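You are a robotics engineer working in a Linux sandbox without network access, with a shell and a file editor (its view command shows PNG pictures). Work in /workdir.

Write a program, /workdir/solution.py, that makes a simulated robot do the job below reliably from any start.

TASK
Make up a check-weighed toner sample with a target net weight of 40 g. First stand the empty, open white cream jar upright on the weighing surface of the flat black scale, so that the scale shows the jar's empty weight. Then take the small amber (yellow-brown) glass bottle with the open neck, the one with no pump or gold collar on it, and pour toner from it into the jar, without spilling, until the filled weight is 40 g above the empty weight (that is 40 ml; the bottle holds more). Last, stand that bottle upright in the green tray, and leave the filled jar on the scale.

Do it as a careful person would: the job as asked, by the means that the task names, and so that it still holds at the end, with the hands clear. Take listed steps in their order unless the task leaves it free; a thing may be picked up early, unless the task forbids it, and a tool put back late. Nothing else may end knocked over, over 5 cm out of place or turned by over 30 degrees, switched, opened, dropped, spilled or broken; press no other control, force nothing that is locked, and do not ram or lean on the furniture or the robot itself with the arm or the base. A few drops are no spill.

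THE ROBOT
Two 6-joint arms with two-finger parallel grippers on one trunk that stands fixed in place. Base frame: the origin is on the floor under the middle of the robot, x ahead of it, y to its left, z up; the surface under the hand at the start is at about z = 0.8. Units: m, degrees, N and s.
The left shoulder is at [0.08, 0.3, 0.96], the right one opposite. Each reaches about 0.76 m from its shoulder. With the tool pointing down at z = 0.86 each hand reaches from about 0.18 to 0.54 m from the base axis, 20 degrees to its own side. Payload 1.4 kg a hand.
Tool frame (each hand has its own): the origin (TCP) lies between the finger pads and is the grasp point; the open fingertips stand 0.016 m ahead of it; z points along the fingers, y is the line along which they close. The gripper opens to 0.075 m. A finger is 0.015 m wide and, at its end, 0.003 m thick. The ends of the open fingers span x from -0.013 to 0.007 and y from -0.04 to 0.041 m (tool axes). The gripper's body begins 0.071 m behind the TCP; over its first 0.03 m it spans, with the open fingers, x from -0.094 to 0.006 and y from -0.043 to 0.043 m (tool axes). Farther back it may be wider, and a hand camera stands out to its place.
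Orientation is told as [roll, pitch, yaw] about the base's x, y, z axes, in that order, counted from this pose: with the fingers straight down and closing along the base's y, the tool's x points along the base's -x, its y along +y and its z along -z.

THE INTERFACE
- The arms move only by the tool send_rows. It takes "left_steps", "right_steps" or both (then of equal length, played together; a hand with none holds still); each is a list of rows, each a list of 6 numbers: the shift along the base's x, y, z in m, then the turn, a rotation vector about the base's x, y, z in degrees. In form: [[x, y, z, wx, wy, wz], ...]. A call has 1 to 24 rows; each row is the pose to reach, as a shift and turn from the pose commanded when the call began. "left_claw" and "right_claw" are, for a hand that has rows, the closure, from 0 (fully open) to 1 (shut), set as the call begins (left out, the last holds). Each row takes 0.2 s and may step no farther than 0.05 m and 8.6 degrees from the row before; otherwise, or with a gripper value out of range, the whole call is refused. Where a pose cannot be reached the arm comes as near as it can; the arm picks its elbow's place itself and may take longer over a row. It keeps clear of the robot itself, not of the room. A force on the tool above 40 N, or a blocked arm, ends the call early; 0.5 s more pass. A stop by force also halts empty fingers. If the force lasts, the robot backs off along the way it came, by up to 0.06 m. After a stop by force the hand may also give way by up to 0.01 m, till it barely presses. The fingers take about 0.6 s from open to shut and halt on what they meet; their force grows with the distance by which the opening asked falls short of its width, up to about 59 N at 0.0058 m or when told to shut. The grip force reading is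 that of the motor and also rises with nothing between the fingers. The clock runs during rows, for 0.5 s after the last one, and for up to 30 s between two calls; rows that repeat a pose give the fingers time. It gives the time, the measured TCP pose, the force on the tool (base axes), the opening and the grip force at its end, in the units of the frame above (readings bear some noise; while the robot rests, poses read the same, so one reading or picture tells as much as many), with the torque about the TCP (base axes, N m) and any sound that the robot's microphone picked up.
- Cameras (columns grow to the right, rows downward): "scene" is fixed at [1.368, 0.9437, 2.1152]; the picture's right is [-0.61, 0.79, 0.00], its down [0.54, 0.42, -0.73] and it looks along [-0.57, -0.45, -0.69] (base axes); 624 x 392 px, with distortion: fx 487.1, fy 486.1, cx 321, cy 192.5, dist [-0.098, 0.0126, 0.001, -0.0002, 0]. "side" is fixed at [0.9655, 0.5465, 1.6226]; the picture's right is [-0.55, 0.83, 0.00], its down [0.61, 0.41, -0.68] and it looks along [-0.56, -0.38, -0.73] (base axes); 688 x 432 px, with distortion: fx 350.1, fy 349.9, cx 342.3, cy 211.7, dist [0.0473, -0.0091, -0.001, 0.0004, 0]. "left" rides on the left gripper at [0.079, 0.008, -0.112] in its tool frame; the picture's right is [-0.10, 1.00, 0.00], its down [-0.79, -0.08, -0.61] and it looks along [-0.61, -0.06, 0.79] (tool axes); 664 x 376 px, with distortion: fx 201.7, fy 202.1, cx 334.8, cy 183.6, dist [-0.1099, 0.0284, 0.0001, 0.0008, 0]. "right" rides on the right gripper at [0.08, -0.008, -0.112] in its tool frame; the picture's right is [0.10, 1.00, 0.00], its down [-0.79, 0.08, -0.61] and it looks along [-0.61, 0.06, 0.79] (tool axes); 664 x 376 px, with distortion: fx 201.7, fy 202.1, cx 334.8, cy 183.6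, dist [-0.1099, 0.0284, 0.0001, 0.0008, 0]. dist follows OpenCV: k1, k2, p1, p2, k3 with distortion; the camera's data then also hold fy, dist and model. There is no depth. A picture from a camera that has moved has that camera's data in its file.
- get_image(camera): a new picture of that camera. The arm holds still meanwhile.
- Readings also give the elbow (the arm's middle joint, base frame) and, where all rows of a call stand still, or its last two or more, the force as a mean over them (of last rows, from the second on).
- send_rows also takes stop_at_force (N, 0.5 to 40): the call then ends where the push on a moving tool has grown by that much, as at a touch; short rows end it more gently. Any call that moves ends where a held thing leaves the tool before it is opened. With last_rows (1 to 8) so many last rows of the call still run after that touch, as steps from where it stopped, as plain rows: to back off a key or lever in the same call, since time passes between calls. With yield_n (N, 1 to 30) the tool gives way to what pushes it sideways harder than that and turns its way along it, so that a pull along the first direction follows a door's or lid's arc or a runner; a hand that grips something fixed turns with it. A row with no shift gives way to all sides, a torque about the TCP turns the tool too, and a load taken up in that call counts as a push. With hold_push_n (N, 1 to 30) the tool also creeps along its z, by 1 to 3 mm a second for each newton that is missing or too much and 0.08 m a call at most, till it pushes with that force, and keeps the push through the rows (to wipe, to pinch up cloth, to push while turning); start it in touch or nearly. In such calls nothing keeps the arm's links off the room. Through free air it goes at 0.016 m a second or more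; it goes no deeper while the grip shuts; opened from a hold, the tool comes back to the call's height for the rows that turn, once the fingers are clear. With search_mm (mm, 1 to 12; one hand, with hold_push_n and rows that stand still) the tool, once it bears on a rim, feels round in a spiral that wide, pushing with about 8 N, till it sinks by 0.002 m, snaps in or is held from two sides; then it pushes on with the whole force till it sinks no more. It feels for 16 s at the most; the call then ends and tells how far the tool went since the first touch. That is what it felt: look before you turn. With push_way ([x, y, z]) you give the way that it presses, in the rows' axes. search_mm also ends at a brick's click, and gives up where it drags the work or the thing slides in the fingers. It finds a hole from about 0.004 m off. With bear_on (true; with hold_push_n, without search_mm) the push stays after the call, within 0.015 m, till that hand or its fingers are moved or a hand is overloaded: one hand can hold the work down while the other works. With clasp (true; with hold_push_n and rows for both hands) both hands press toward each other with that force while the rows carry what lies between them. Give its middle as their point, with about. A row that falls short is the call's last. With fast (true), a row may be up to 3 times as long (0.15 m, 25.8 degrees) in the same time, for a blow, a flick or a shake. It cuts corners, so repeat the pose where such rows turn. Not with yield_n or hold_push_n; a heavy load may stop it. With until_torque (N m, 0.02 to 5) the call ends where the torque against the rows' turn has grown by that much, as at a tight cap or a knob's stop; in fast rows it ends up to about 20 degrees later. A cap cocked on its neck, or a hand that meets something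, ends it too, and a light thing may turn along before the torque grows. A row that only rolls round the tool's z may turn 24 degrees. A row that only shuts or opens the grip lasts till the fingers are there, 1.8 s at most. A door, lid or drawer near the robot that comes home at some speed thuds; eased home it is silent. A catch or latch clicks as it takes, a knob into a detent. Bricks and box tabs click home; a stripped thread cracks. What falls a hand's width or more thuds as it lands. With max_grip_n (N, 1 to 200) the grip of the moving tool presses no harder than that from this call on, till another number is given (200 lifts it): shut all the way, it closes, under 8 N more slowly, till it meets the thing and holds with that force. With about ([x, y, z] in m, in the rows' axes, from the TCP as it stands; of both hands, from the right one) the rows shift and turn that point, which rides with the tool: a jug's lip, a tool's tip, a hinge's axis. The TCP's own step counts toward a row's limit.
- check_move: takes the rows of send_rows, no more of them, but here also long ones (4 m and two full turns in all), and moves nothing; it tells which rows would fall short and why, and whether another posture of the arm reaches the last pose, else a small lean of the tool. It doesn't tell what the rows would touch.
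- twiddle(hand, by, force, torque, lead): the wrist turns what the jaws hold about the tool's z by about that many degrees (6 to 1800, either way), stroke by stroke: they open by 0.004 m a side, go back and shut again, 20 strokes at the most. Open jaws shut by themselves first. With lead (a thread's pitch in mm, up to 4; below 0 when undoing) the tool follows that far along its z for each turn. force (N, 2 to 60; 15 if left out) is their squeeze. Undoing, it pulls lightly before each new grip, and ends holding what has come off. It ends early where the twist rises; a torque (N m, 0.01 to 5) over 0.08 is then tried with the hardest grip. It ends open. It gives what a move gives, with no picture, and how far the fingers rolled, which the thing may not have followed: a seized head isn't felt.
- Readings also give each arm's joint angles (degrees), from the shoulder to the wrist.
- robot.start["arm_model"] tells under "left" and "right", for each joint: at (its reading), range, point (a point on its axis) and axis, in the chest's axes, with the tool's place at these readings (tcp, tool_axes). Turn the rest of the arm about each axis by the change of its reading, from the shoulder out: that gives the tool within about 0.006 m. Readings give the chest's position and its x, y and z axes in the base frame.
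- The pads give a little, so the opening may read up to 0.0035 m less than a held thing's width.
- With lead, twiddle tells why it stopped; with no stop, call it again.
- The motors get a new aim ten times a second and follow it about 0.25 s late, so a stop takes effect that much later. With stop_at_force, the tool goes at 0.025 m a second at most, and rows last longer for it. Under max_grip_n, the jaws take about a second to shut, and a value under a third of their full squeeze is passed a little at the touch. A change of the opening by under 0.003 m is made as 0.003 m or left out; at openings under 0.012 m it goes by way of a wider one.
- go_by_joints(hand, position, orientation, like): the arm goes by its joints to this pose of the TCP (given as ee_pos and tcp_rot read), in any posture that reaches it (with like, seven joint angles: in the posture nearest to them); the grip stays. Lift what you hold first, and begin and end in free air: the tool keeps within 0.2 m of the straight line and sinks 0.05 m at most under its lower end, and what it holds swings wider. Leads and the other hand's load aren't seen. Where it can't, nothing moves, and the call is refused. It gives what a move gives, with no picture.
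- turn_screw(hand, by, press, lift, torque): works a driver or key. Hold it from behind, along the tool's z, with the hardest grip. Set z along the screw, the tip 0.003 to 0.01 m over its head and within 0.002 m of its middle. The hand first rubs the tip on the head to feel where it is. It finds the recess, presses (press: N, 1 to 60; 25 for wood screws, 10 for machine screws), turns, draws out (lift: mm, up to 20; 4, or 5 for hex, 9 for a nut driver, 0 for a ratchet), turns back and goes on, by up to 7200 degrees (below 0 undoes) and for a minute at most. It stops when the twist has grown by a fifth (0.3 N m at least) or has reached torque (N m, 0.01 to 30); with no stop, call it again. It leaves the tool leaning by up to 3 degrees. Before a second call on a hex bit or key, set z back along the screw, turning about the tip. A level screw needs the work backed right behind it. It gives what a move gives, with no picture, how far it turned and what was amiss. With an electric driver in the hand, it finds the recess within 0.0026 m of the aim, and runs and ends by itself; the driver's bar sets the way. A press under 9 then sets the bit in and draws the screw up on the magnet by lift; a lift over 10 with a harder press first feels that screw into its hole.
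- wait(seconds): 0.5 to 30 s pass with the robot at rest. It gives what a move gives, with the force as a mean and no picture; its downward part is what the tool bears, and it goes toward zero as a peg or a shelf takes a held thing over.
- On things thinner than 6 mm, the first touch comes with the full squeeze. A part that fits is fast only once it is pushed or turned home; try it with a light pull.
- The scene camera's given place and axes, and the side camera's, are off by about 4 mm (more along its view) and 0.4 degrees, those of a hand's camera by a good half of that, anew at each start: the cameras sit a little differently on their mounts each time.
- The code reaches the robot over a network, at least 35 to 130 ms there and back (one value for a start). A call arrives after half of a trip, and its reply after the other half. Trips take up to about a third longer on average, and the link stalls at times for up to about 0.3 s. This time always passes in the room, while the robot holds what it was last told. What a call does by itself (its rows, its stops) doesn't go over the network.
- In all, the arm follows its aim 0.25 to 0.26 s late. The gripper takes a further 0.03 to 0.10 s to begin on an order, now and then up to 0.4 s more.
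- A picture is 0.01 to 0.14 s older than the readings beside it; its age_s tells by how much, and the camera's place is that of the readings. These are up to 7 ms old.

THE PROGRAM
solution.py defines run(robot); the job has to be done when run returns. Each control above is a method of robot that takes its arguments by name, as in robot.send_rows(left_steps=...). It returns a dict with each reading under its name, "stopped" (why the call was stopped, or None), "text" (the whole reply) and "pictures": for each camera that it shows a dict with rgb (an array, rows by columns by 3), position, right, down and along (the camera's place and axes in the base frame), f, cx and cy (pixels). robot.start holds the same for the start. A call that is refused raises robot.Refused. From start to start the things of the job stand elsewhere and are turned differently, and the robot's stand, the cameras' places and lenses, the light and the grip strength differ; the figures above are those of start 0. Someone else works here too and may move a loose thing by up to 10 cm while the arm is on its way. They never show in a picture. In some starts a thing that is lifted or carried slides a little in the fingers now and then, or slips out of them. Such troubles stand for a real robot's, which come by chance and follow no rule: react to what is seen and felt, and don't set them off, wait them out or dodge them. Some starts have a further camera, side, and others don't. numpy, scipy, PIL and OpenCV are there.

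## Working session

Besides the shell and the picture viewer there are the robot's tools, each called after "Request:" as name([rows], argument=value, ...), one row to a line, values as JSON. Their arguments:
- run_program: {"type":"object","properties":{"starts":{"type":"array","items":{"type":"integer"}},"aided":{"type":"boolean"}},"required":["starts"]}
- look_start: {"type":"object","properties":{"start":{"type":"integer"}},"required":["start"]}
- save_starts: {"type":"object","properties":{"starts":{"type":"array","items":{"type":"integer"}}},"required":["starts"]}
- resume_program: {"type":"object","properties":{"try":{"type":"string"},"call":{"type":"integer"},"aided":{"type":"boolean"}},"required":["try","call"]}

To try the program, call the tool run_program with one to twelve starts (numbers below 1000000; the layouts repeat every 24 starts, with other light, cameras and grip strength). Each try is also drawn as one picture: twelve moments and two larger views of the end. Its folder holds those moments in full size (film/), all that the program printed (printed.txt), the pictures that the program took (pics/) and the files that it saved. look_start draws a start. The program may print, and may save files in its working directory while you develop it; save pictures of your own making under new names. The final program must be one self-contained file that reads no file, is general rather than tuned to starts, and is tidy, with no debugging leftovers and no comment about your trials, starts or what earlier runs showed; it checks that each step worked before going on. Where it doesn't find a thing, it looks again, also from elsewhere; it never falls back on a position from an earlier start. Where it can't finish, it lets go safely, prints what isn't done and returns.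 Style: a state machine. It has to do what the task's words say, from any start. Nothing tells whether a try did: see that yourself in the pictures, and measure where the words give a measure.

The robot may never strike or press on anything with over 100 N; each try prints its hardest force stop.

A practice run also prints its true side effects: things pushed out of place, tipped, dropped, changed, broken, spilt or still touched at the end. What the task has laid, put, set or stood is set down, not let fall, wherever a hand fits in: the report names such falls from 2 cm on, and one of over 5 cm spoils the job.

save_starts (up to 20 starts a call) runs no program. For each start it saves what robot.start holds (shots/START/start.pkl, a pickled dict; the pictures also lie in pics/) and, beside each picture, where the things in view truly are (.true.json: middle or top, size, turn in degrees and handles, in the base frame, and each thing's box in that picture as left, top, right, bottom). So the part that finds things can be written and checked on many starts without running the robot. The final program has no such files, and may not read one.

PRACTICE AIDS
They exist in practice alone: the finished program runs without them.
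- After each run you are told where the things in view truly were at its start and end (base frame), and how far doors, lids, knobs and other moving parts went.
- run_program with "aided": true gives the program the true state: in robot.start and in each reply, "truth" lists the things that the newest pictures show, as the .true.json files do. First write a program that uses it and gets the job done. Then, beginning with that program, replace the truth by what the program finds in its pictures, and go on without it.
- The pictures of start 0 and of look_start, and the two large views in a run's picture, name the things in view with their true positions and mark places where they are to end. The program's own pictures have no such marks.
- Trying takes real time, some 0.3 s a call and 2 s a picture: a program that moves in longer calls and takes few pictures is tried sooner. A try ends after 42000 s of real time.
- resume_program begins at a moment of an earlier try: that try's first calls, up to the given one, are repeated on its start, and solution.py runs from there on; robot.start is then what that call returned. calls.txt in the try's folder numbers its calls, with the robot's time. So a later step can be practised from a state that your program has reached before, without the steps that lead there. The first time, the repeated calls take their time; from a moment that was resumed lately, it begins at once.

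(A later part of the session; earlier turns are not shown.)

Request:
run_program(starts=[240,241,242,243,244,245,246,247,248,249,250,251])

```text
start 240: the program ran to its end; ended at 321 s after 279 calls; force stops 0; side effects: none; picture: runs/029_start240/film.png
truly, at the start (base frame, m): cream jar middle [0.33, -0.179, 0.828], turned -165.0 degrees; check scale pan top [0.43, 0.145, 0.818], turned -95.0 degrees; perfume bottle middle [0.366, 0.388, 0.844], turned 100.0 degrees; green pass tray top [0.731, 0.15, 0.804], turned 70.0 degrees; check scale middle [0.412, 0.146, 0.809], turned -95.0 degrees; perfume bottle middle [0.559, -0.31, 0.848], turned 67.0 degrees; perfume bottle middle [0.547, -0.429, 0.848], turned 47.0 degrees; check scale tare button middle [0.321, 0.1, 0.819], slid to -0.0 (shut 0.0, open 0.002); bottle tray middle [0.593, -0.373, 0.817], turned -95.0 degrees; bottle collar middle [0.578, -0.166, 0.892], turned -125.0 degrees; crimped bottle middle [0.578, -0.166, 0.851], turned -125.0 degrees; perfume bottle middle [0.639, -0.317, 0.848], turned 172.0 degrees; perfume bottle middle [0.627, -0.437, 0.848], turned 110.0 degrees; jar lid middle [0.523, -0.577, 0.851], turned 55.0 degrees; collar tray middle [0.619, -0.104, 0.817], turned -95.0 degrees; cream jar middle [0.523, -0.577, 0.828], turned 55.0 degrees
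truly, at the end (base frame, m): cream jar middle [0.435, 0.14, 0.846], turned -127.0 degrees; check scale pan top [0.43, 0.145, 0.818], turned -95.0 degrees; perfume bottle middle [0.719, 0.154, 0.848], turned 111.0 degrees; green pass tray top [0.731, 0.15, 0.804], turned 70.0 degrees; jar lid middle [0.523, -0.577, 0.851], turned 55.0 degrees; cream jar middle [0.523, -0.577, 0.828], turned 55.0 degrees; perfume bottle middle [0.547, -0.429, 0.848], turned 47.0 degrees; perfume bottle middle [0.559, -0.31, 0.848], turned 67.0 degrees; perfume bottle middle [0.627, -0.437, 0.848], turned 110.0 degrees; bottle tray middle [0.593, -0.373, 0.817], turned -95.0 degrees; cream jar middle [0.602, -0.701, 0.828], turned -47.0 degrees; perfume bottle middle [0.639, -0.317, 0.848], turned 172.0 degrees; check scale middle [0.412, 0.146, 0.809], turned -95.0 degrees
truly, parts that move: check scale tare button slides from 0 (shut) to 2 (open) mm: -0 at the start, -0 to -0 on the way, -0 at the end
The empty jar weighs 40 g.
Done: the jar on the scale holds 40 g, and the bottle stands in the tray.

start 241: the program ran to its end; ended at 442 s after 343 calls; force stops 0; side effects: none; picture: runs/029_start241/film.png
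truly, at the start (base frame, m): cream jar middle [0.393, -0.157, 0.828], turned 100.0 degrees; check scale pan top [0.465, -0.007, 0.818], turned -93.0 degrees; perfume bottle middle [0.546, 0.152, 0.844], turned -18.0 degrees; green pass tray top [0.726, 0.013, 0.804], turned 76.0 degrees; bottle collar middle [0.626, -0.311, 0.892], turned -123.0 degrees; crimped bottle middle [0.626, -0.311, 0.851], turned -123.0 degrees; check scale tare button middle [0.358, -0.056, 0.819], slid to -0.0 (shut 0.0, open 0.002); bottle collar middle [0.633, -0.181, 0.892], turned -175.0 degrees; crimped bottle middle [0.633, -0.181, 0.851], turned -175.0 degrees; perfume bottle middle [0.614, -0.455, 0.848], turned 70.0 degrees; collar tray middle [0.665, -0.248, 0.817], turned -93.0 degrees; bottle collar middle [0.7, -0.249, 0.892], turned -17.0 degrees; check scale middle [0.447, -0.006, 0.809], turned -93.0 degrees; crimped bottle middle [0.7, -0.249, 0.851], turned -17.0 degrees; perfume bottle middle [0.694, -0.459, 0.848], turned 174.0 degrees; bottle tray middle [0.65, -0.517, 0.817], turned -93.0 degrees
truly, at the end (base frame, m): cream jar middle [0.46, -0.015, 0.846], turned 119.0 degrees; check scale pan top [0.465, -0.007, 0.818], turned -93.0 degrees; perfume bottle middle [0.71, 0.078, 0.848], turned -19.0 degrees; green pass tray top [0.726, 0.013, 0.804], turned 76.0 degrees; perfume bottle middle [0.607, -0.575, 0.848], turned 50.0 degrees; perfume bottle middle [0.614, -0.455, 0.848], turned 70.0 degrees; jar lid middle [0.589, -0.724, 0.851], turned 58.0 degrees; cream jar middle [0.589, -0.724, 0.828], turned 58.0 degrees; bottle collar middle [0.626, -0.311, 0.892], turned -123.0 degrees; bottle tray middle [0.65, -0.517, 0.817], turned -93.0 degrees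; crimped bottle middle [0.626, -0.311, 0.851], turned -123.0 degrees; perfume bottle middle [0.687, -0.579, 0.848], turned 113.0 degrees; perfume bottle middle [0.694, -0.459, 0.848], turned 174.0 degrees
truly, parts that move: check scale tare button slides from 0 (shut) to 2 (open) mm: -0 at the start, -0 to -0 on the way, -0 at the end
The empty jar weighs 40 g.
pick_bottle: the bottle is not seen where it was
Done: the jar on the scale holds 41 g, and the bottle stands in the tray.

start 242: the program ran to its end; ended at 419 s after 341 calls; force stops 0; side effects: none; picture: runs/029_start242/film.png
truly, at the start (base frame, m): cream jar middle [0.452, -0.266, 0.828], turned -168.0 degrees; check scale pan top [0.483, 0.035, 0.818], turned -91.0 degrees; perfume bottle middle [0.494, 0.3, 0.844], turned -10.0 degrees; green pass tray top [0.75, 0.078, 0.804], turned 179.0 degrees; bottle collar middle [0.654, -0.264, 0.892], turned -121.0 degrees; crimped bottle middle [0.654, -0.264, 0.851], turned -121.0 degrees; perfume bottle middle [0.646, -0.409, 0.848], turned 71.0 degrees; check scale middle [0.465, 0.035, 0.809], turned -91.0 degrees; check scale tare button middle [0.378, -0.018, 0.819], slid to -0.0 (shut 0.0, open 0.002); bottle collar middle [0.657, -0.134, 0.892], turned -173.0 degrees; crimped bottle middle [0.657, -0.134, 0.851], turned -173.0 degrees; collar tray middle [0.69, -0.2, 0.817], turned -91.0 degrees; perfume bottle middle [0.643, -0.529, 0.848], turned 52.0 degrees; bottle tray middle [0.685, -0.47, 0.817], turned -91.0 degrees; bottle collar middle [0.725, -0.2, 0.892], turned -15.0 degrees; crimped bottle middle [0.725, -0.2, 0.851], turned -15.0 degrees
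truly, at the end (base frame, m): cream jar middle [0.489, 0.037, 0.846], turned -127.0 degrees; perfume bottle middle [0.708, 0.094, 0.848], turned -18.0 degrees; green pass tray top [0.75, 0.078, 0.804], turned 179.0 degrees; perfume bottle middle [0.643, -0.529, 0.848], turned 52.0 degrees; perfume bottle middle [0.646, -0.409, 0.848], turned 71.0 degrees; jar lid middle [0.63, -0.679, 0.851], turned 60.0 degrees; cream jar middle [0.63, -0.679, 0.828], turned 60.0 degrees; bottle tray middle [0.685, -0.47, 0.817], turned -91.0 degrees; bottle collar middle [0.654, -0.264, 0.892], turned -121.0 degrees
truly, parts that move: check scale tare button slides from 0 (shut) to 2 (open) mm: -0 at the start, -0 to -0 on the way, -0 at the end
The empty jar weighs 40 g.
pick_bottle: the bottle has slid in the left hand
pick_bottle: the bottle slipped out of the left hand
Done: the jar on the scale holds 40 g, and the bottle stands in the tray.

start 243: the program ran to its end; ended at 332 s after 272 calls; force stops 0; side effects: none; picture: runs/029_start243/film.png
truly, at the start (base frame, m): cream jar middle [0.373, -0.13, 0.828], turned 21.0 degrees; check scale pan top [0.501, 0.095, 0.818], turned -92.0 degrees; perfume bottle middle [0.424, 0.402, 0.844], turned -110.0 degrees; green pass tray top [0.764, 0.112, 0.804], turned 6.0 degrees; check scale middle [0.483, 0.095, 0.809], turned -92.0 degrees; check scale tare button middle [0.395, 0.043, 0.819], slid to -0.0 (shut 0.0, open 0.002); perfume bottle middle [0.659, -0.351, 0.848], turned 71.0 degrees; bottle collar middle [0.669, -0.206, 0.892], turned -121.0 degrees; crimped bottle middle [0.669, -0.206, 0.851], turned -121.0 degrees; perfume bottle middle [0.655, -0.471, 0.848], turned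 51.0 degrees; bottle tray middle [0.697, -0.412, 0.817], turned -92.0 degrees; perfume bottle middle [0.739, -0.353, 0.848], turned 176.0 degrees; bottle collar middle [0.673, -0.076, 0.892], turned -174.0 degrees; collar tray middle [0.706, -0.142, 0.817], turned -92.0 degrees; crimped bottle middle [0.673, -0.076, 0.851], turned -174.0 degrees; wiping cloth middle [0.757, 0.377, 0.801], its own corners [[0.805, 0.476, 0.801], [0.804, 0.475, 0.803], [0.795, 0.278, 0.803], [0.797, 0.276, 0.801]], 54% lying open
truly, at the end (base frame, m): cream jar middle [0.503, 0.092, 0.846], turned 50.0 degrees; check scale pan top [0.501, 0.095, 0.818], turned -92.0 degrees; perfume bottle middle [0.716, 0.139, 0.848], turned -156.0 degrees; green pass tray top [0.764, 0.112, 0.804], turned 6.0 degrees; jar lid middle [0.641, -0.62, 0.851], turned 59.0 degrees; perfume bottle middle [0.655, -0.471, 0.848], turned 51.0 degrees; cream jar middle [0.641, -0.62, 0.828], turned 59.0 degrees; perfume bottle middle [0.659, -0.351, 0.848], turned 71.0 degrees
truly, parts that move: check scale tare button slides from 0 (shut) to 2 (open) mm: -0 at the start, -0 to -0 on the way, -0 at the end
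The empty jar weighs 40 g.
Done: the jar on the scale holds 41 g, and the bottle stands in the tray.

start 244: the program ran to its end; ended at 354 s after 295 calls; force stops 0; side effects: none; picture: runs/029_start244/film.png
truly, at the start (base frame, m): cream jar middle [0.32, -0.169, 0.828], turned 94.0 degrees; check scale pan top [0.442, 0.027, 0.818], turned -96.0 degrees; perfume bottle middle [0.416, 0.18, 0.844], turned -44.0 degrees; green pass tray top [0.705, 0.05, 0.804], turned 170.0 degrees; bottle collar middle [0.585, -0.286, 0.892], turned -126.0 degrees; crimped bottle middle [0.585, -0.286, 0.851], turned -126.0 degrees; perfume bottle middle [0.564, -0.429, 0.848], turned 66.0 degrees; bottle collar middle [0.599, -0.157, 0.892], turned -178.0 degrees; crimped bottle middle [0.599, -0.157, 0.851], turned -178.0 degrees; collar tray middle [0.627, -0.225, 0.817], turned -96.0 degrees; bottle collar middle [0.662, -0.229, 0.892], turned -20.0 degrees; crimped bottle middle [0.662, -0.229, 0.851], turned -20.0 degrees; perfume bottle middle [0.643, -0.438, 0.848], turned 171.0 degrees; bottle tray middle [0.597, -0.493, 0.817], turned -96.0 degrees; check scale middle [0.424, 0.029, 0.809], turned -96.0 degrees; perfume bottle middle [0.55, -0.548, 0.848], turned 47.0 degrees
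truly, at the end (base frame, m): cream jar middle [0.447, 0.02, 0.846], turned 120.0 degrees; check scale pan top [0.442, 0.027, 0.818], turned -96.0 degrees; perfume bottle middle [0.681, 0.073, 0.848], turned -27.0 degrees; green pass tray top [0.705, 0.05, 0.804], turned 170.0 degrees; perfume bottle middle [0.55, -0.548, 0.848], turned 47.0 degrees; jar lid middle [0.523, -0.696, 0.851], turned 54.0 degrees; perfume bottle middle [0.564, -0.429, 0.848], turned 66.0 degrees; cream jar middle [0.523, -0.696, 0.828], turned 54.0 degrees; bottle tray middle [0.597, -0.493, 0.817], turned -96.0 degrees; perfume bottle middle [0.63, -0.557, 0.848], turned 109.0 degrees; bottle collar middle [0.585, -0.286, 0.892], turned -126.0 degrees; perfume bottle middle [0.643, -0.438, 0.848], turned 171.0 degrees; crimped bottle middle [0.585, -0.286, 0.851], turned -126.0 degrees
truly, parts that move: check scale tare button slides from 0 (shut) to 2 (open) mm: -0 at the start, -0 to -0 on the way, -0 at the end
The empty jar weighs 40 g.
Done: the jar on the scale holds 40 g, and the bottle stands in the tray.

start 245: the program ran to its end; ended at 363 s after 309 calls; force stops 0; side effects: none; picture: runs/029_start245/film.png
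truly, at the start (base frame, m): cream jar middle [0.401, -0.446, 0.828], turned -69.0 degrees; check scale pan top [0.468, -0.102, 0.818], turned -96.0 degrees; perfume bottle middle [0.522, 0.146, 0.844], turned 141.0 degrees; green pass tray top [0.75, -0.083, 0.804], turned -152.0 degrees; check scale tare button middle [0.358, -0.146, 0.819], slid to -0.0 (shut 0.0, open 0.002); check scale middle [0.45, -0.1, 0.809], turned -96.0 degrees; bottle collar middle [0.627, -0.284, 0.892], turned -178.0 degrees; crimped bottle middle [0.627, -0.284, 0.851], turned -178.0 degrees; bottle collar middle [0.614, -0.413, 0.892], turned -125.0 degrees; crimped bottle middle [0.614, -0.413, 0.851], turned -125.0 degrees; collar tray middle [0.655, -0.352, 0.817], turned -96.0 degrees; bottle collar middle [0.69, -0.356, 0.892], turned -20.0 degrees; crimped bottle middle [0.69, -0.356, 0.851], turned -20.0 degrees; perfume bottle middle [0.594, -0.557, 0.848], turned 67.0 degrees; wiping cloth middle [0.742, 0.162, 0.801], its own corners [[0.798, 0.257, 0.801], [0.797, 0.257, 0.803], [0.774, 0.06, 0.803], [0.776, 0.059, 0.801]], 54% lying open; perfume bottle middle [0.674, -0.565, 0.848], turned 172.0 degrees
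truly, at the end (base frame, m): cream jar middle [0.474, -0.1, 0.846], turned -20.0 degrees; check scale pan top [0.468, -0.102, 0.818], turned -96.0 degrees; perfume bottle middle [0.693, -0.08, 0.848], turned 144.0 degrees; green pass tray top [0.75, -0.083, 0.804], turned -152.0 degrees; perfume bottle middle [0.594, -0.557, 0.848], turned 67.0 degrees; bottle collar middle [0.614, -0.413, 0.892], turned -125.0 degrees; perfume bottle middle [0.582, -0.677, 0.848], turned 47.0 degrees; crimped bottle middle [0.614, -0.413, 0.851], turned -125.0 degrees; bottle tray middle [0.628, -0.621, 0.817], turned -96.0 degrees; perfume bottle middle [0.674, -0.565, 0.848], turned 172.0 degrees; jar lid middle [0.557, -0.825, 0.851], turned 55.0 degrees; bottle collar middle [0.627, -0.284, 0.892], turned -178.0 degrees; perfume bottle middle [0.662, -0.685, 0.848], turned 110.0 degrees; check scale tare button middle [0.358, -0.146, 0.819], slid to -0.0 (shut 0.0, open 0.002); cream jar middle [0.557, -0.825, 0.828], turned 55.0 degrees
truly, parts that move: check scale tare button slides from 0 (shut) to 2 (open) mm: -0 at the start, -0 to -0 on the way, -0 at the end
The empty jar weighs 40 g.
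pick_bottle: the bottle slipped out of the right hand
Done: the jar on the scale holds 41 g, and the bottle stands in the tray.

start 246: the program ran to its end; ended at 337 s after 296 calls; force stops 0; side effects: none; picture: runs/029_start246/film.png
truly, at the start (base frame, m): cream jar middle [0.651, -0.236, 0.828], turned 9.0 degrees; check scale pan top [0.613, -0.043, 0.818], turned -51.0 degrees; perfume bottle middle [0.43, 0.262, 0.844], turned 20.0 degrees; green pass tray top [0.746, 0.163, 0.804], turned -135.0 degrees; check scale tare button middle [0.567, -0.152, 0.819], slid to -0.0 (shut 0.0, open 0.002); check scale middle [0.599, -0.055, 0.809], turned -51.0 degrees; wiping cloth middle [0.619, 0.338, 0.801], its own corners [[0.591, 0.444, 0.801], [0.59, 0.443, 0.803], [0.713, 0.288, 0.803], [0.716, 0.289, 0.801]], 54% lying open
truly, at the end (base frame, m): cream jar middle [0.579, -0.038, 0.846], turned 19.0 degrees; check scale pan top [0.613, -0.043, 0.818], turned -51.0 degrees; perfume bottle middle [0.735, 0.174, 0.848], turned 26.0 degrees; green pass tray top [0.746, 0.163, 0.804], turned -135.0 degrees; wiping cloth middle [0.619, 0.338, 0.801], its own corners [[0.591, 0.444, 0.801], [0.59, 0.443, 0.803], [0.713, 0.288, 0.803], [0.716, 0.289, 0.801]], 54% lying open
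truly, parts that move: check scale tare button slides from 0 (shut) to 2 (open) mm: -0 at the start, -0 to -0 on the way, -0 at the end
The empty jar weighs 40 g.
Done: the jar on the scale holds 41 g, and the bottle stands in the tray.

start 247: the program ran to its end; ended at 411 s after 330 calls; force stops 0; side effects: none; picture: runs/029_start247/film.png
truly, at the start (base frame, m): cream jar middle [0.322, -0.204, 0.828], turned -7.0 degrees; check scale pan top [0.413, -0.055, 0.818], turned -95.0 degrees; perfume bottle middle [0.514, 0.089, 0.844], turned -149.0 degrees; green pass tray top [0.655, -0.04, 0.804], turned 92.0 degrees; bottle collar middle [0.565, -0.364, 0.892], turned -124.0 degrees; crimped bottle middle [0.565, -0.364, 0.851], turned -124.0 degrees; bottle collar middle [0.575, -0.235, 0.892], turned -177.0 degrees; crimped bottle middle [0.575, -0.235, 0.851], turned -177.0 degrees; collar tray middle [0.605, -0.302, 0.817], turned -95.0 degrees; check scale tare button middle [0.305, -0.102, 0.819], slid to -0.0 (shut 0.0, open 0.002); bottle collar middle [0.64, -0.305, 0.892], turned -19.0 degrees; crimped bottle middle [0.64, -0.305, 0.851], turned -19.0 degrees; check scale middle [0.395, -0.054, 0.809], turned -95.0 degrees; perfume bottle middle [0.548, -0.508, 0.848], turned 68.0 degrees; wiping cloth middle [0.683, 0.213, 0.801], its own corners [[0.737, 0.309, 0.801], [0.736, 0.309, 0.803], [0.716, 0.112, 0.803], [0.718, 0.111, 0.801]], 54% lying open; perfume bottle middle [0.627, -0.515, 0.848], turned 173.0 degrees
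truly, at the end (base frame, m): cream jar middle [0.413, -0.059, 0.846], turned 6.0 degrees; check scale pan top [0.413, -0.055, 0.818], turned -95.0 degrees; perfume bottle middle [0.662, -0.053, 0.848], turned -120.0 degrees; green pass tray top [0.655, -0.04, 0.804], turned 92.0 degrees; perfume bottle middle [0.548, -0.508, 0.848], turned 68.0 degrees; perfume bottle middle [0.538, -0.628, 0.848], turned 48.0 degrees; bottle collar middle [0.565, -0.364, 0.892], turned -124.0 degrees; bottle tray middle [0.583, -0.571, 0.817], turned -95.0 degrees; crimped bottle middle [0.565, -0.364, 0.851], turned -124.0 degrees; jar lid middle [0.515, -0.776, 0.851], turned 56.0 degrees; perfume bottle middle [0.627, -0.515, 0.848], turned 173.0 degrees; perfume bottle middle [0.617, -0.634, 0.848], turned 111.0 degrees; cream jar middle [0.515, -0.776, 0.828], turned 56.0 degrees; bottle collar middle [0.575, -0.235, 0.892], turned -177.0 degrees; bottle collar middle [0.64, -0.305, 0.892], turned -19.0 degrees; collar tray middle [0.605, -0.302, 0.817], turned -95.0 degrees
truly, parts that move: check scale tare button slides from 0 (shut) to 2 (open) mm: -0 at the start, -0 to -0 on the way, -0 at the end
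The empty jar weighs 40 g.
pick_bottle: the bottle is not seen where it was
Done: the jar on the scale holds 41 g, and the bottle stands in the tray.

start 248: the program ran to its end; ended at 442 s after 337 calls; force stops 0; side effects: none; picture: runs/029_start248/film.png
truly, at the start (base frame, m): cream jar middle [0.293, -0.174, 0.828], turned -34.0 degrees; check scale pan top [0.393, -0.03, 0.818], turned -93.0 degrees; perfume bottle middle [0.35, 0.255, 0.844], turned 90.0 degrees; green pass tray top [0.655, 0.007, 0.804], turned -20.0 degrees; bottle collar middle [0.552, -0.335, 0.892], turned -123.0 degrees; crimped bottle middle [0.552, -0.335, 0.851], turned -123.0 degrees; bottle collar middle [0.56, -0.205, 0.892], turned -175.0 degrees; crimped bottle middle [0.56, -0.205, 0.851], turned -175.0 degrees; collar tray middle [0.591, -0.272, 0.817], turned -93.0 degrees; bottle collar middle [0.626, -0.274, 0.892], turned -17.0 degrees; perfume bottle middle [0.539, -0.479, 0.848], turned 69.0 degrees; crimped bottle middle [0.626, -0.274, 0.851], turned -17.0 degrees; check scale tare button middle [0.286, -0.079, 0.819], slid to -0.0 (shut 0.0, open 0.002); wiping cloth middle [0.656, 0.245, 0.801], its own corners [[0.708, 0.343, 0.801], [0.706, 0.342, 0.803], [0.692, 0.145, 0.803], [0.694, 0.144, 0.801]], 54% lying open; check scale middle [0.375, -0.029, 0.809], turned -93.0 degrees; perfume bottle middle [0.618, -0.484, 0.848], turned 174.0 degrees
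truly, at the end (base frame, m): cream jar middle [0.399, -0.027, 0.846], turned -66.0 degrees; check scale pan top [0.393, -0.03, 0.818], turned -93.0 degrees; perfume bottle middle [0.647, -0.007, 0.848], turned -4.0 degrees; green pass tray top [0.655, 0.007, 0.804], turned -20.0 degrees; perfume bottle middle [0.539, -0.479, 0.848], turned 69.0 degrees; perfume bottle middle [0.532, -0.599, 0.848], turned 50.0 degrees; bottle collar middle [0.552, -0.335, 0.892], turned -123.0 degrees; bottle tray middle [0.575, -0.542, 0.817], turned -93.0 degrees; jar lid middle [0.513, -0.748, 0.851], turned 57.0 degrees; crimped bottle middle [0.552, -0.335, 0.851], turned -123.0 degrees; perfume bottle middle [0.618, -0.484, 0.848], turned 174.0 degrees; perfume bottle middle [0.611, -0.604, 0.848], turned 113.0 degrees; cream jar middle [0.513, -0.748, 0.828], turned 57.0 degrees; bottle collar middle [0.56, -0.205, 0.892], turned -175.0 degrees; bottle collar middle [0.626, -0.274, 0.892], turned -17.0 degrees; collar tray middle [0.591, -0.272, 0.817], turned -93.0 degrees
truly, parts that move: check scale tare button slides from 0 (shut) to 2 (open) mm: -0 at the start, -0 to -0 on the way, -0 at the end; air rinser power switch turns from 0 (shut) to 90 (open) degrees: 90 at the start, 90 to 90 on the way, 90 at the end
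pick_jar: the jar is not seen where it was
The empty jar weighs 40 g.
Done: the jar on the scale holds 40 g, and the bottle stands in the tray.

start 249: the program ran to its end; ended at 339 s after 278 calls; force stops 0; side effects: none; picture: runs/029_start249/film.png
truly, at the start (base frame, m): cream jar middle [0.304, -0.116, 0.828], turned -54.0 degrees; check scale pan top [0.425, 0.036, 0.818], turned -96.0 degrees; perfume bottle middle [0.39, 0.358, 0.844], turned -148.0 degrees; green pass tray top [0.694, 0.045, 0.804], turned -105.0 degrees; bottle collar middle [0.573, -0.274, 0.892], turned -125.0 degrees; crimped bottle middle [0.573, -0.274, 0.851], turned -125.0 degrees; perfume bottle middle [0.554, -0.418, 0.848], turned 67.0 degrees; bottle collar middle [0.585, -0.145, 0.892], turned -177.0 degrees; collar tray middle [0.614, -0.213, 0.817], turned -96.0 degrees; crimped bottle middle [0.585, -0.145, 0.851], turned -177.0 degrees; bottle collar middle [0.649, -0.216, 0.892], turned -19.0 degrees; crimped bottle middle [0.649, -0.216, 0.851], turned -19.0 degrees; check scale middle [0.407, 0.038, 0.809], turned -96.0 degrees; perfume bottle middle [0.634, -0.426, 0.848], turned 172.0 degrees; bottle tray middle [0.588, -0.482, 0.817], turned -96.0 degrees; perfume bottle middle [0.542, -0.538, 0.848], turned 47.0 degrees
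truly, at the end (base frame, m): cream jar middle [0.431, 0.031, 0.846], turned -30.0 degrees; check scale pan top [0.425, 0.036, 0.818], turned -96.0 degrees; perfume bottle middle [0.687, 0.059, 0.848], turned -142.0 degrees; green pass tray top [0.694, 0.045, 0.804], turned -105.0 degrees; perfume bottle middle [0.542, -0.538, 0.848], turned 47.0 degrees; jar lid middle [0.518, -0.686, 0.851], turned 55.0 degrees; perfume bottle middle [0.554, -0.418, 0.848], turned 67.0 degrees; cream jar middle [0.518, -0.686, 0.828], turned 55.0 degrees; bottle tray middle [0.588, -0.482, 0.817], turned -96.0 degrees; perfume bottle middle [0.622, -0.545, 0.848], turned 110.0 degrees; bottle collar middle [0.573, -0.274, 0.892], turned -125.0 degrees; perfume bottle middle [0.634, -0.426, 0.848], turned 172.0 degrees; crimped bottle middle [0.573, -0.274, 0.851], turned -125.0 degrees
truly, parts that move: check scale tare button slides from 0 (shut) to 2 (open) mm: -0 at the start, -0 to -0 on the way, -0 at the end
The empty jar weighs 40 g.
Done: the jar on the scale holds 41 g, and the bottle stands in the tray.

start 250: the program ran to its end; ended at 363 s after 305 calls; force stops 0; side effects: none; picture: runs/029_start250/film.png
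truly, at the start (base frame, m): cream jar middle [0.354, -0.274, 0.828], turned 149.0 degrees; check scale pan top [0.395, -0.083, 0.818], turned -90.0 degrees; perfume bottle middle [0.51, 0.161, 0.844], turned 25.0 degrees; green pass tray top [0.686, -0.065, 0.804], turned 179.0 degrees; bottle collar middle [0.571, -0.248, 0.892], turned -172.0 degrees; crimped bottle middle [0.571, -0.248, 0.851], turned -172.0 degrees; bottle collar middle [0.571, -0.378, 0.892], turned -120.0 degrees; crimped bottle middle [0.571, -0.378, 0.851], turned -120.0 degrees; check scale tare button middle [0.291, -0.138, 0.819], slid to -0.0 (shut 0.0, open 0.002); collar tray middle [0.606, -0.314, 0.817], turned -90.0 degrees; check scale middle [0.377, -0.083, 0.809], turned -90.0 degrees; bottle collar middle [0.641, -0.314, 0.892], turned -14.0 degrees; crimped bottle middle [0.641, -0.314, 0.851], turned -14.0 degrees; wiping cloth middle [0.642, 0.207, 0.801], its own corners [[0.688, 0.307, 0.801], [0.687, 0.306, 0.803], [0.684, 0.109, 0.803], [0.686, 0.107, 0.801]], 54% lying open; perfume bottle middle [0.566, -0.523, 0.848], turned 72.0 degrees; perfume bottle middle [0.646, -0.524, 0.848], turned 177.0 degrees
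truly, at the end (base frame, m): cream jar middle [0.403, -0.08, 0.846], turned -160.0 degrees; check scale pan top [0.395, -0.083, 0.818], turned -90.0 degrees; perfume bottle middle [0.674, -0.064, 0.848], turned -15.0 degrees; green pass tray top [0.686, -0.065, 0.804], turned 179.0 degrees; perfume bottle middle [0.566, -0.523, 0.848], turned 72.0 degrees; bottle collar middle [0.571, -0.378, 0.892], turned -120.0 degrees; perfume bottle middle [0.565, -0.643, 0.848], turned 53.0 degrees; crimped bottle middle [0.571, -0.378, 0.851], turned -120.0 degrees; bottle tray middle [0.606, -0.584, 0.817], turned -90.0 degrees; perfume bottle middle [0.646, -0.524, 0.848], turned 177.0 degrees; bottle collar middle [0.571, -0.248, 0.892], turned -172.0 degrees; perfume bottle middle [0.645, -0.644, 0.848], turned 116.0 degrees; jar lid middle [0.555, -0.793, 0.851], turned 61.0 degrees; bottle collar middle [0.641, -0.314, 0.892], turned -14.0 degrees; crimped bottle middle [0.571, -0.248, 0.851], turned -172.0 degrees; collar tray middle [0.606, -0.314, 0.817], turned -90.0 degrees
truly, parts that move: check scale tare button slides from 0 (shut) to 2 (open) mm: -0 at the start, -0 to -0 on the way, -0 at the end
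pick_jar: the jar is not seen where it was
The empty jar weighs 40 g.
Done: the jar on the scale holds 41 g, and the bottle stands in the tray.

start 251: the program ran to its end; ended at 310 s after 276 calls; force stops 0; side effects: none; picture: runs/029_start251/film.png
truly, at the start (base frame, m): cream jar middle [0.341, -0.276, 0.828], turned 67.0 degrees; check scale pan top [0.423, -0.016, 0.818], turned -87.0 degrees; perfume bottle middle [0.469, 0.303, 0.844], turned 12.0 degrees; green pass tray top [0.701, -0.001, 0.804], turned -3.0 degrees; bottle collar middle [0.614, -0.303, 0.892], turned -117.0 degrees; crimped bottle middle [0.614, -0.303, 0.851], turned -117.0 degrees; check scale tare button middle [0.322, -0.076, 0.819], slid to -0.0 (shut 0.0, open 0.002); bottle collar middle [0.608, -0.173, 0.892], turned -169.0 degrees; crimped bottle middle [0.608, -0.173, 0.851], turned -169.0 degrees; perfume bottle middle [0.616, -0.448, 0.848], turned 75.0 degrees; collar tray middle [0.646, -0.236, 0.817], turned -87.0 degrees; wiping cloth middle [0.657, 0.285, 0.801], its own corners [[0.698, 0.387, 0.801], [0.696, 0.387, 0.803], [0.703, 0.189, 0.803], [0.705, 0.188, 0.801]], 54% lying open; bottle collar middle [0.681, -0.234, 0.892], turned -11.0 degrees; check scale middle [0.405, -0.017, 0.809], turned -87.0 degrees; crimped bottle middle [0.681, -0.234, 0.851], turned -11.0 degrees; perfume bottle middle [0.696, -0.444, 0.848], turned -180.0 degrees
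truly, at the end (base frame, m): cream jar middle [0.424, -0.015, 0.846], turned 82.0 degrees; check scale pan top [0.423, -0.016, 0.818], turned -87.0 degrees; perfume bottle middle [0.671, 0.014, 0.848], turned -21.0 degrees; green pass tray top [0.701, -0.001, 0.804], turned -3.0 degrees; perfume bottle middle [0.616, -0.448, 0.848], turned 75.0 degrees; perfume bottle middle [0.622, -0.568, 0.848], turned 56.0 degrees; bottle collar middle [0.614, -0.303, 0.892], turned -117.0 degrees; jar lid middle [0.619, -0.718, 0.851], turned 63.0 degrees; bottle tray middle [0.659, -0.506, 0.817], turned -87.0 degrees; crimped bottle middle [0.614, -0.303, 0.851], turned -117.0 degrees; cream jar middle [0.619, -0.718, 0.828], turned 63.0 degrees; perfume bottle middle [0.696, -0.444, 0.848], turned -180.0 degrees; perfume bottle middle [0.701, -0.564, 0.848], turned 119.0 degrees
truly, parts that move: check scale tare button slides from 0 (shut) to 2 (open) mm: -0 at the start, -0 to -0 on the way, -0 at the end
The empty jar weighs 40 g.
Done: the jar on the scale holds 41 g, and the bottle stands in the tray.
```

```bash
cd /workdir/dev; cp ../solution.py /tmp/solution_029.py; cat fin2.py; python fin2.py 029
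```

```text
import sys,glob,cv2,numpy as np
ims=[]
for run in sorted(glob.glob(f'../runs/{sys.argv[1]}_*'),key=lambda r:int(r.split('start')[-1])):
    f=sorted(glob.glob(run+'/pics/*.png'),key=lambda f:int(f.split('/')[-1].split('_')[0]))[-1]
    im=cv2.resize(cv2.imread(f)[0:230,130:530],None,fx=1.3,fy=1.3,interpolation=cv2.INTER_CUBIC);cv2.putText(im,run.split('/')[-1],(2,290),0,.5,(0,255,255));ims.append(im)
while len(ims)%3:ims.append(0*ims[0])
cv2.imwrite('../view/a.png',np.vstack([np.hstack(ims[i:i+3]) for i in range(0,len(ims),3)]))
```

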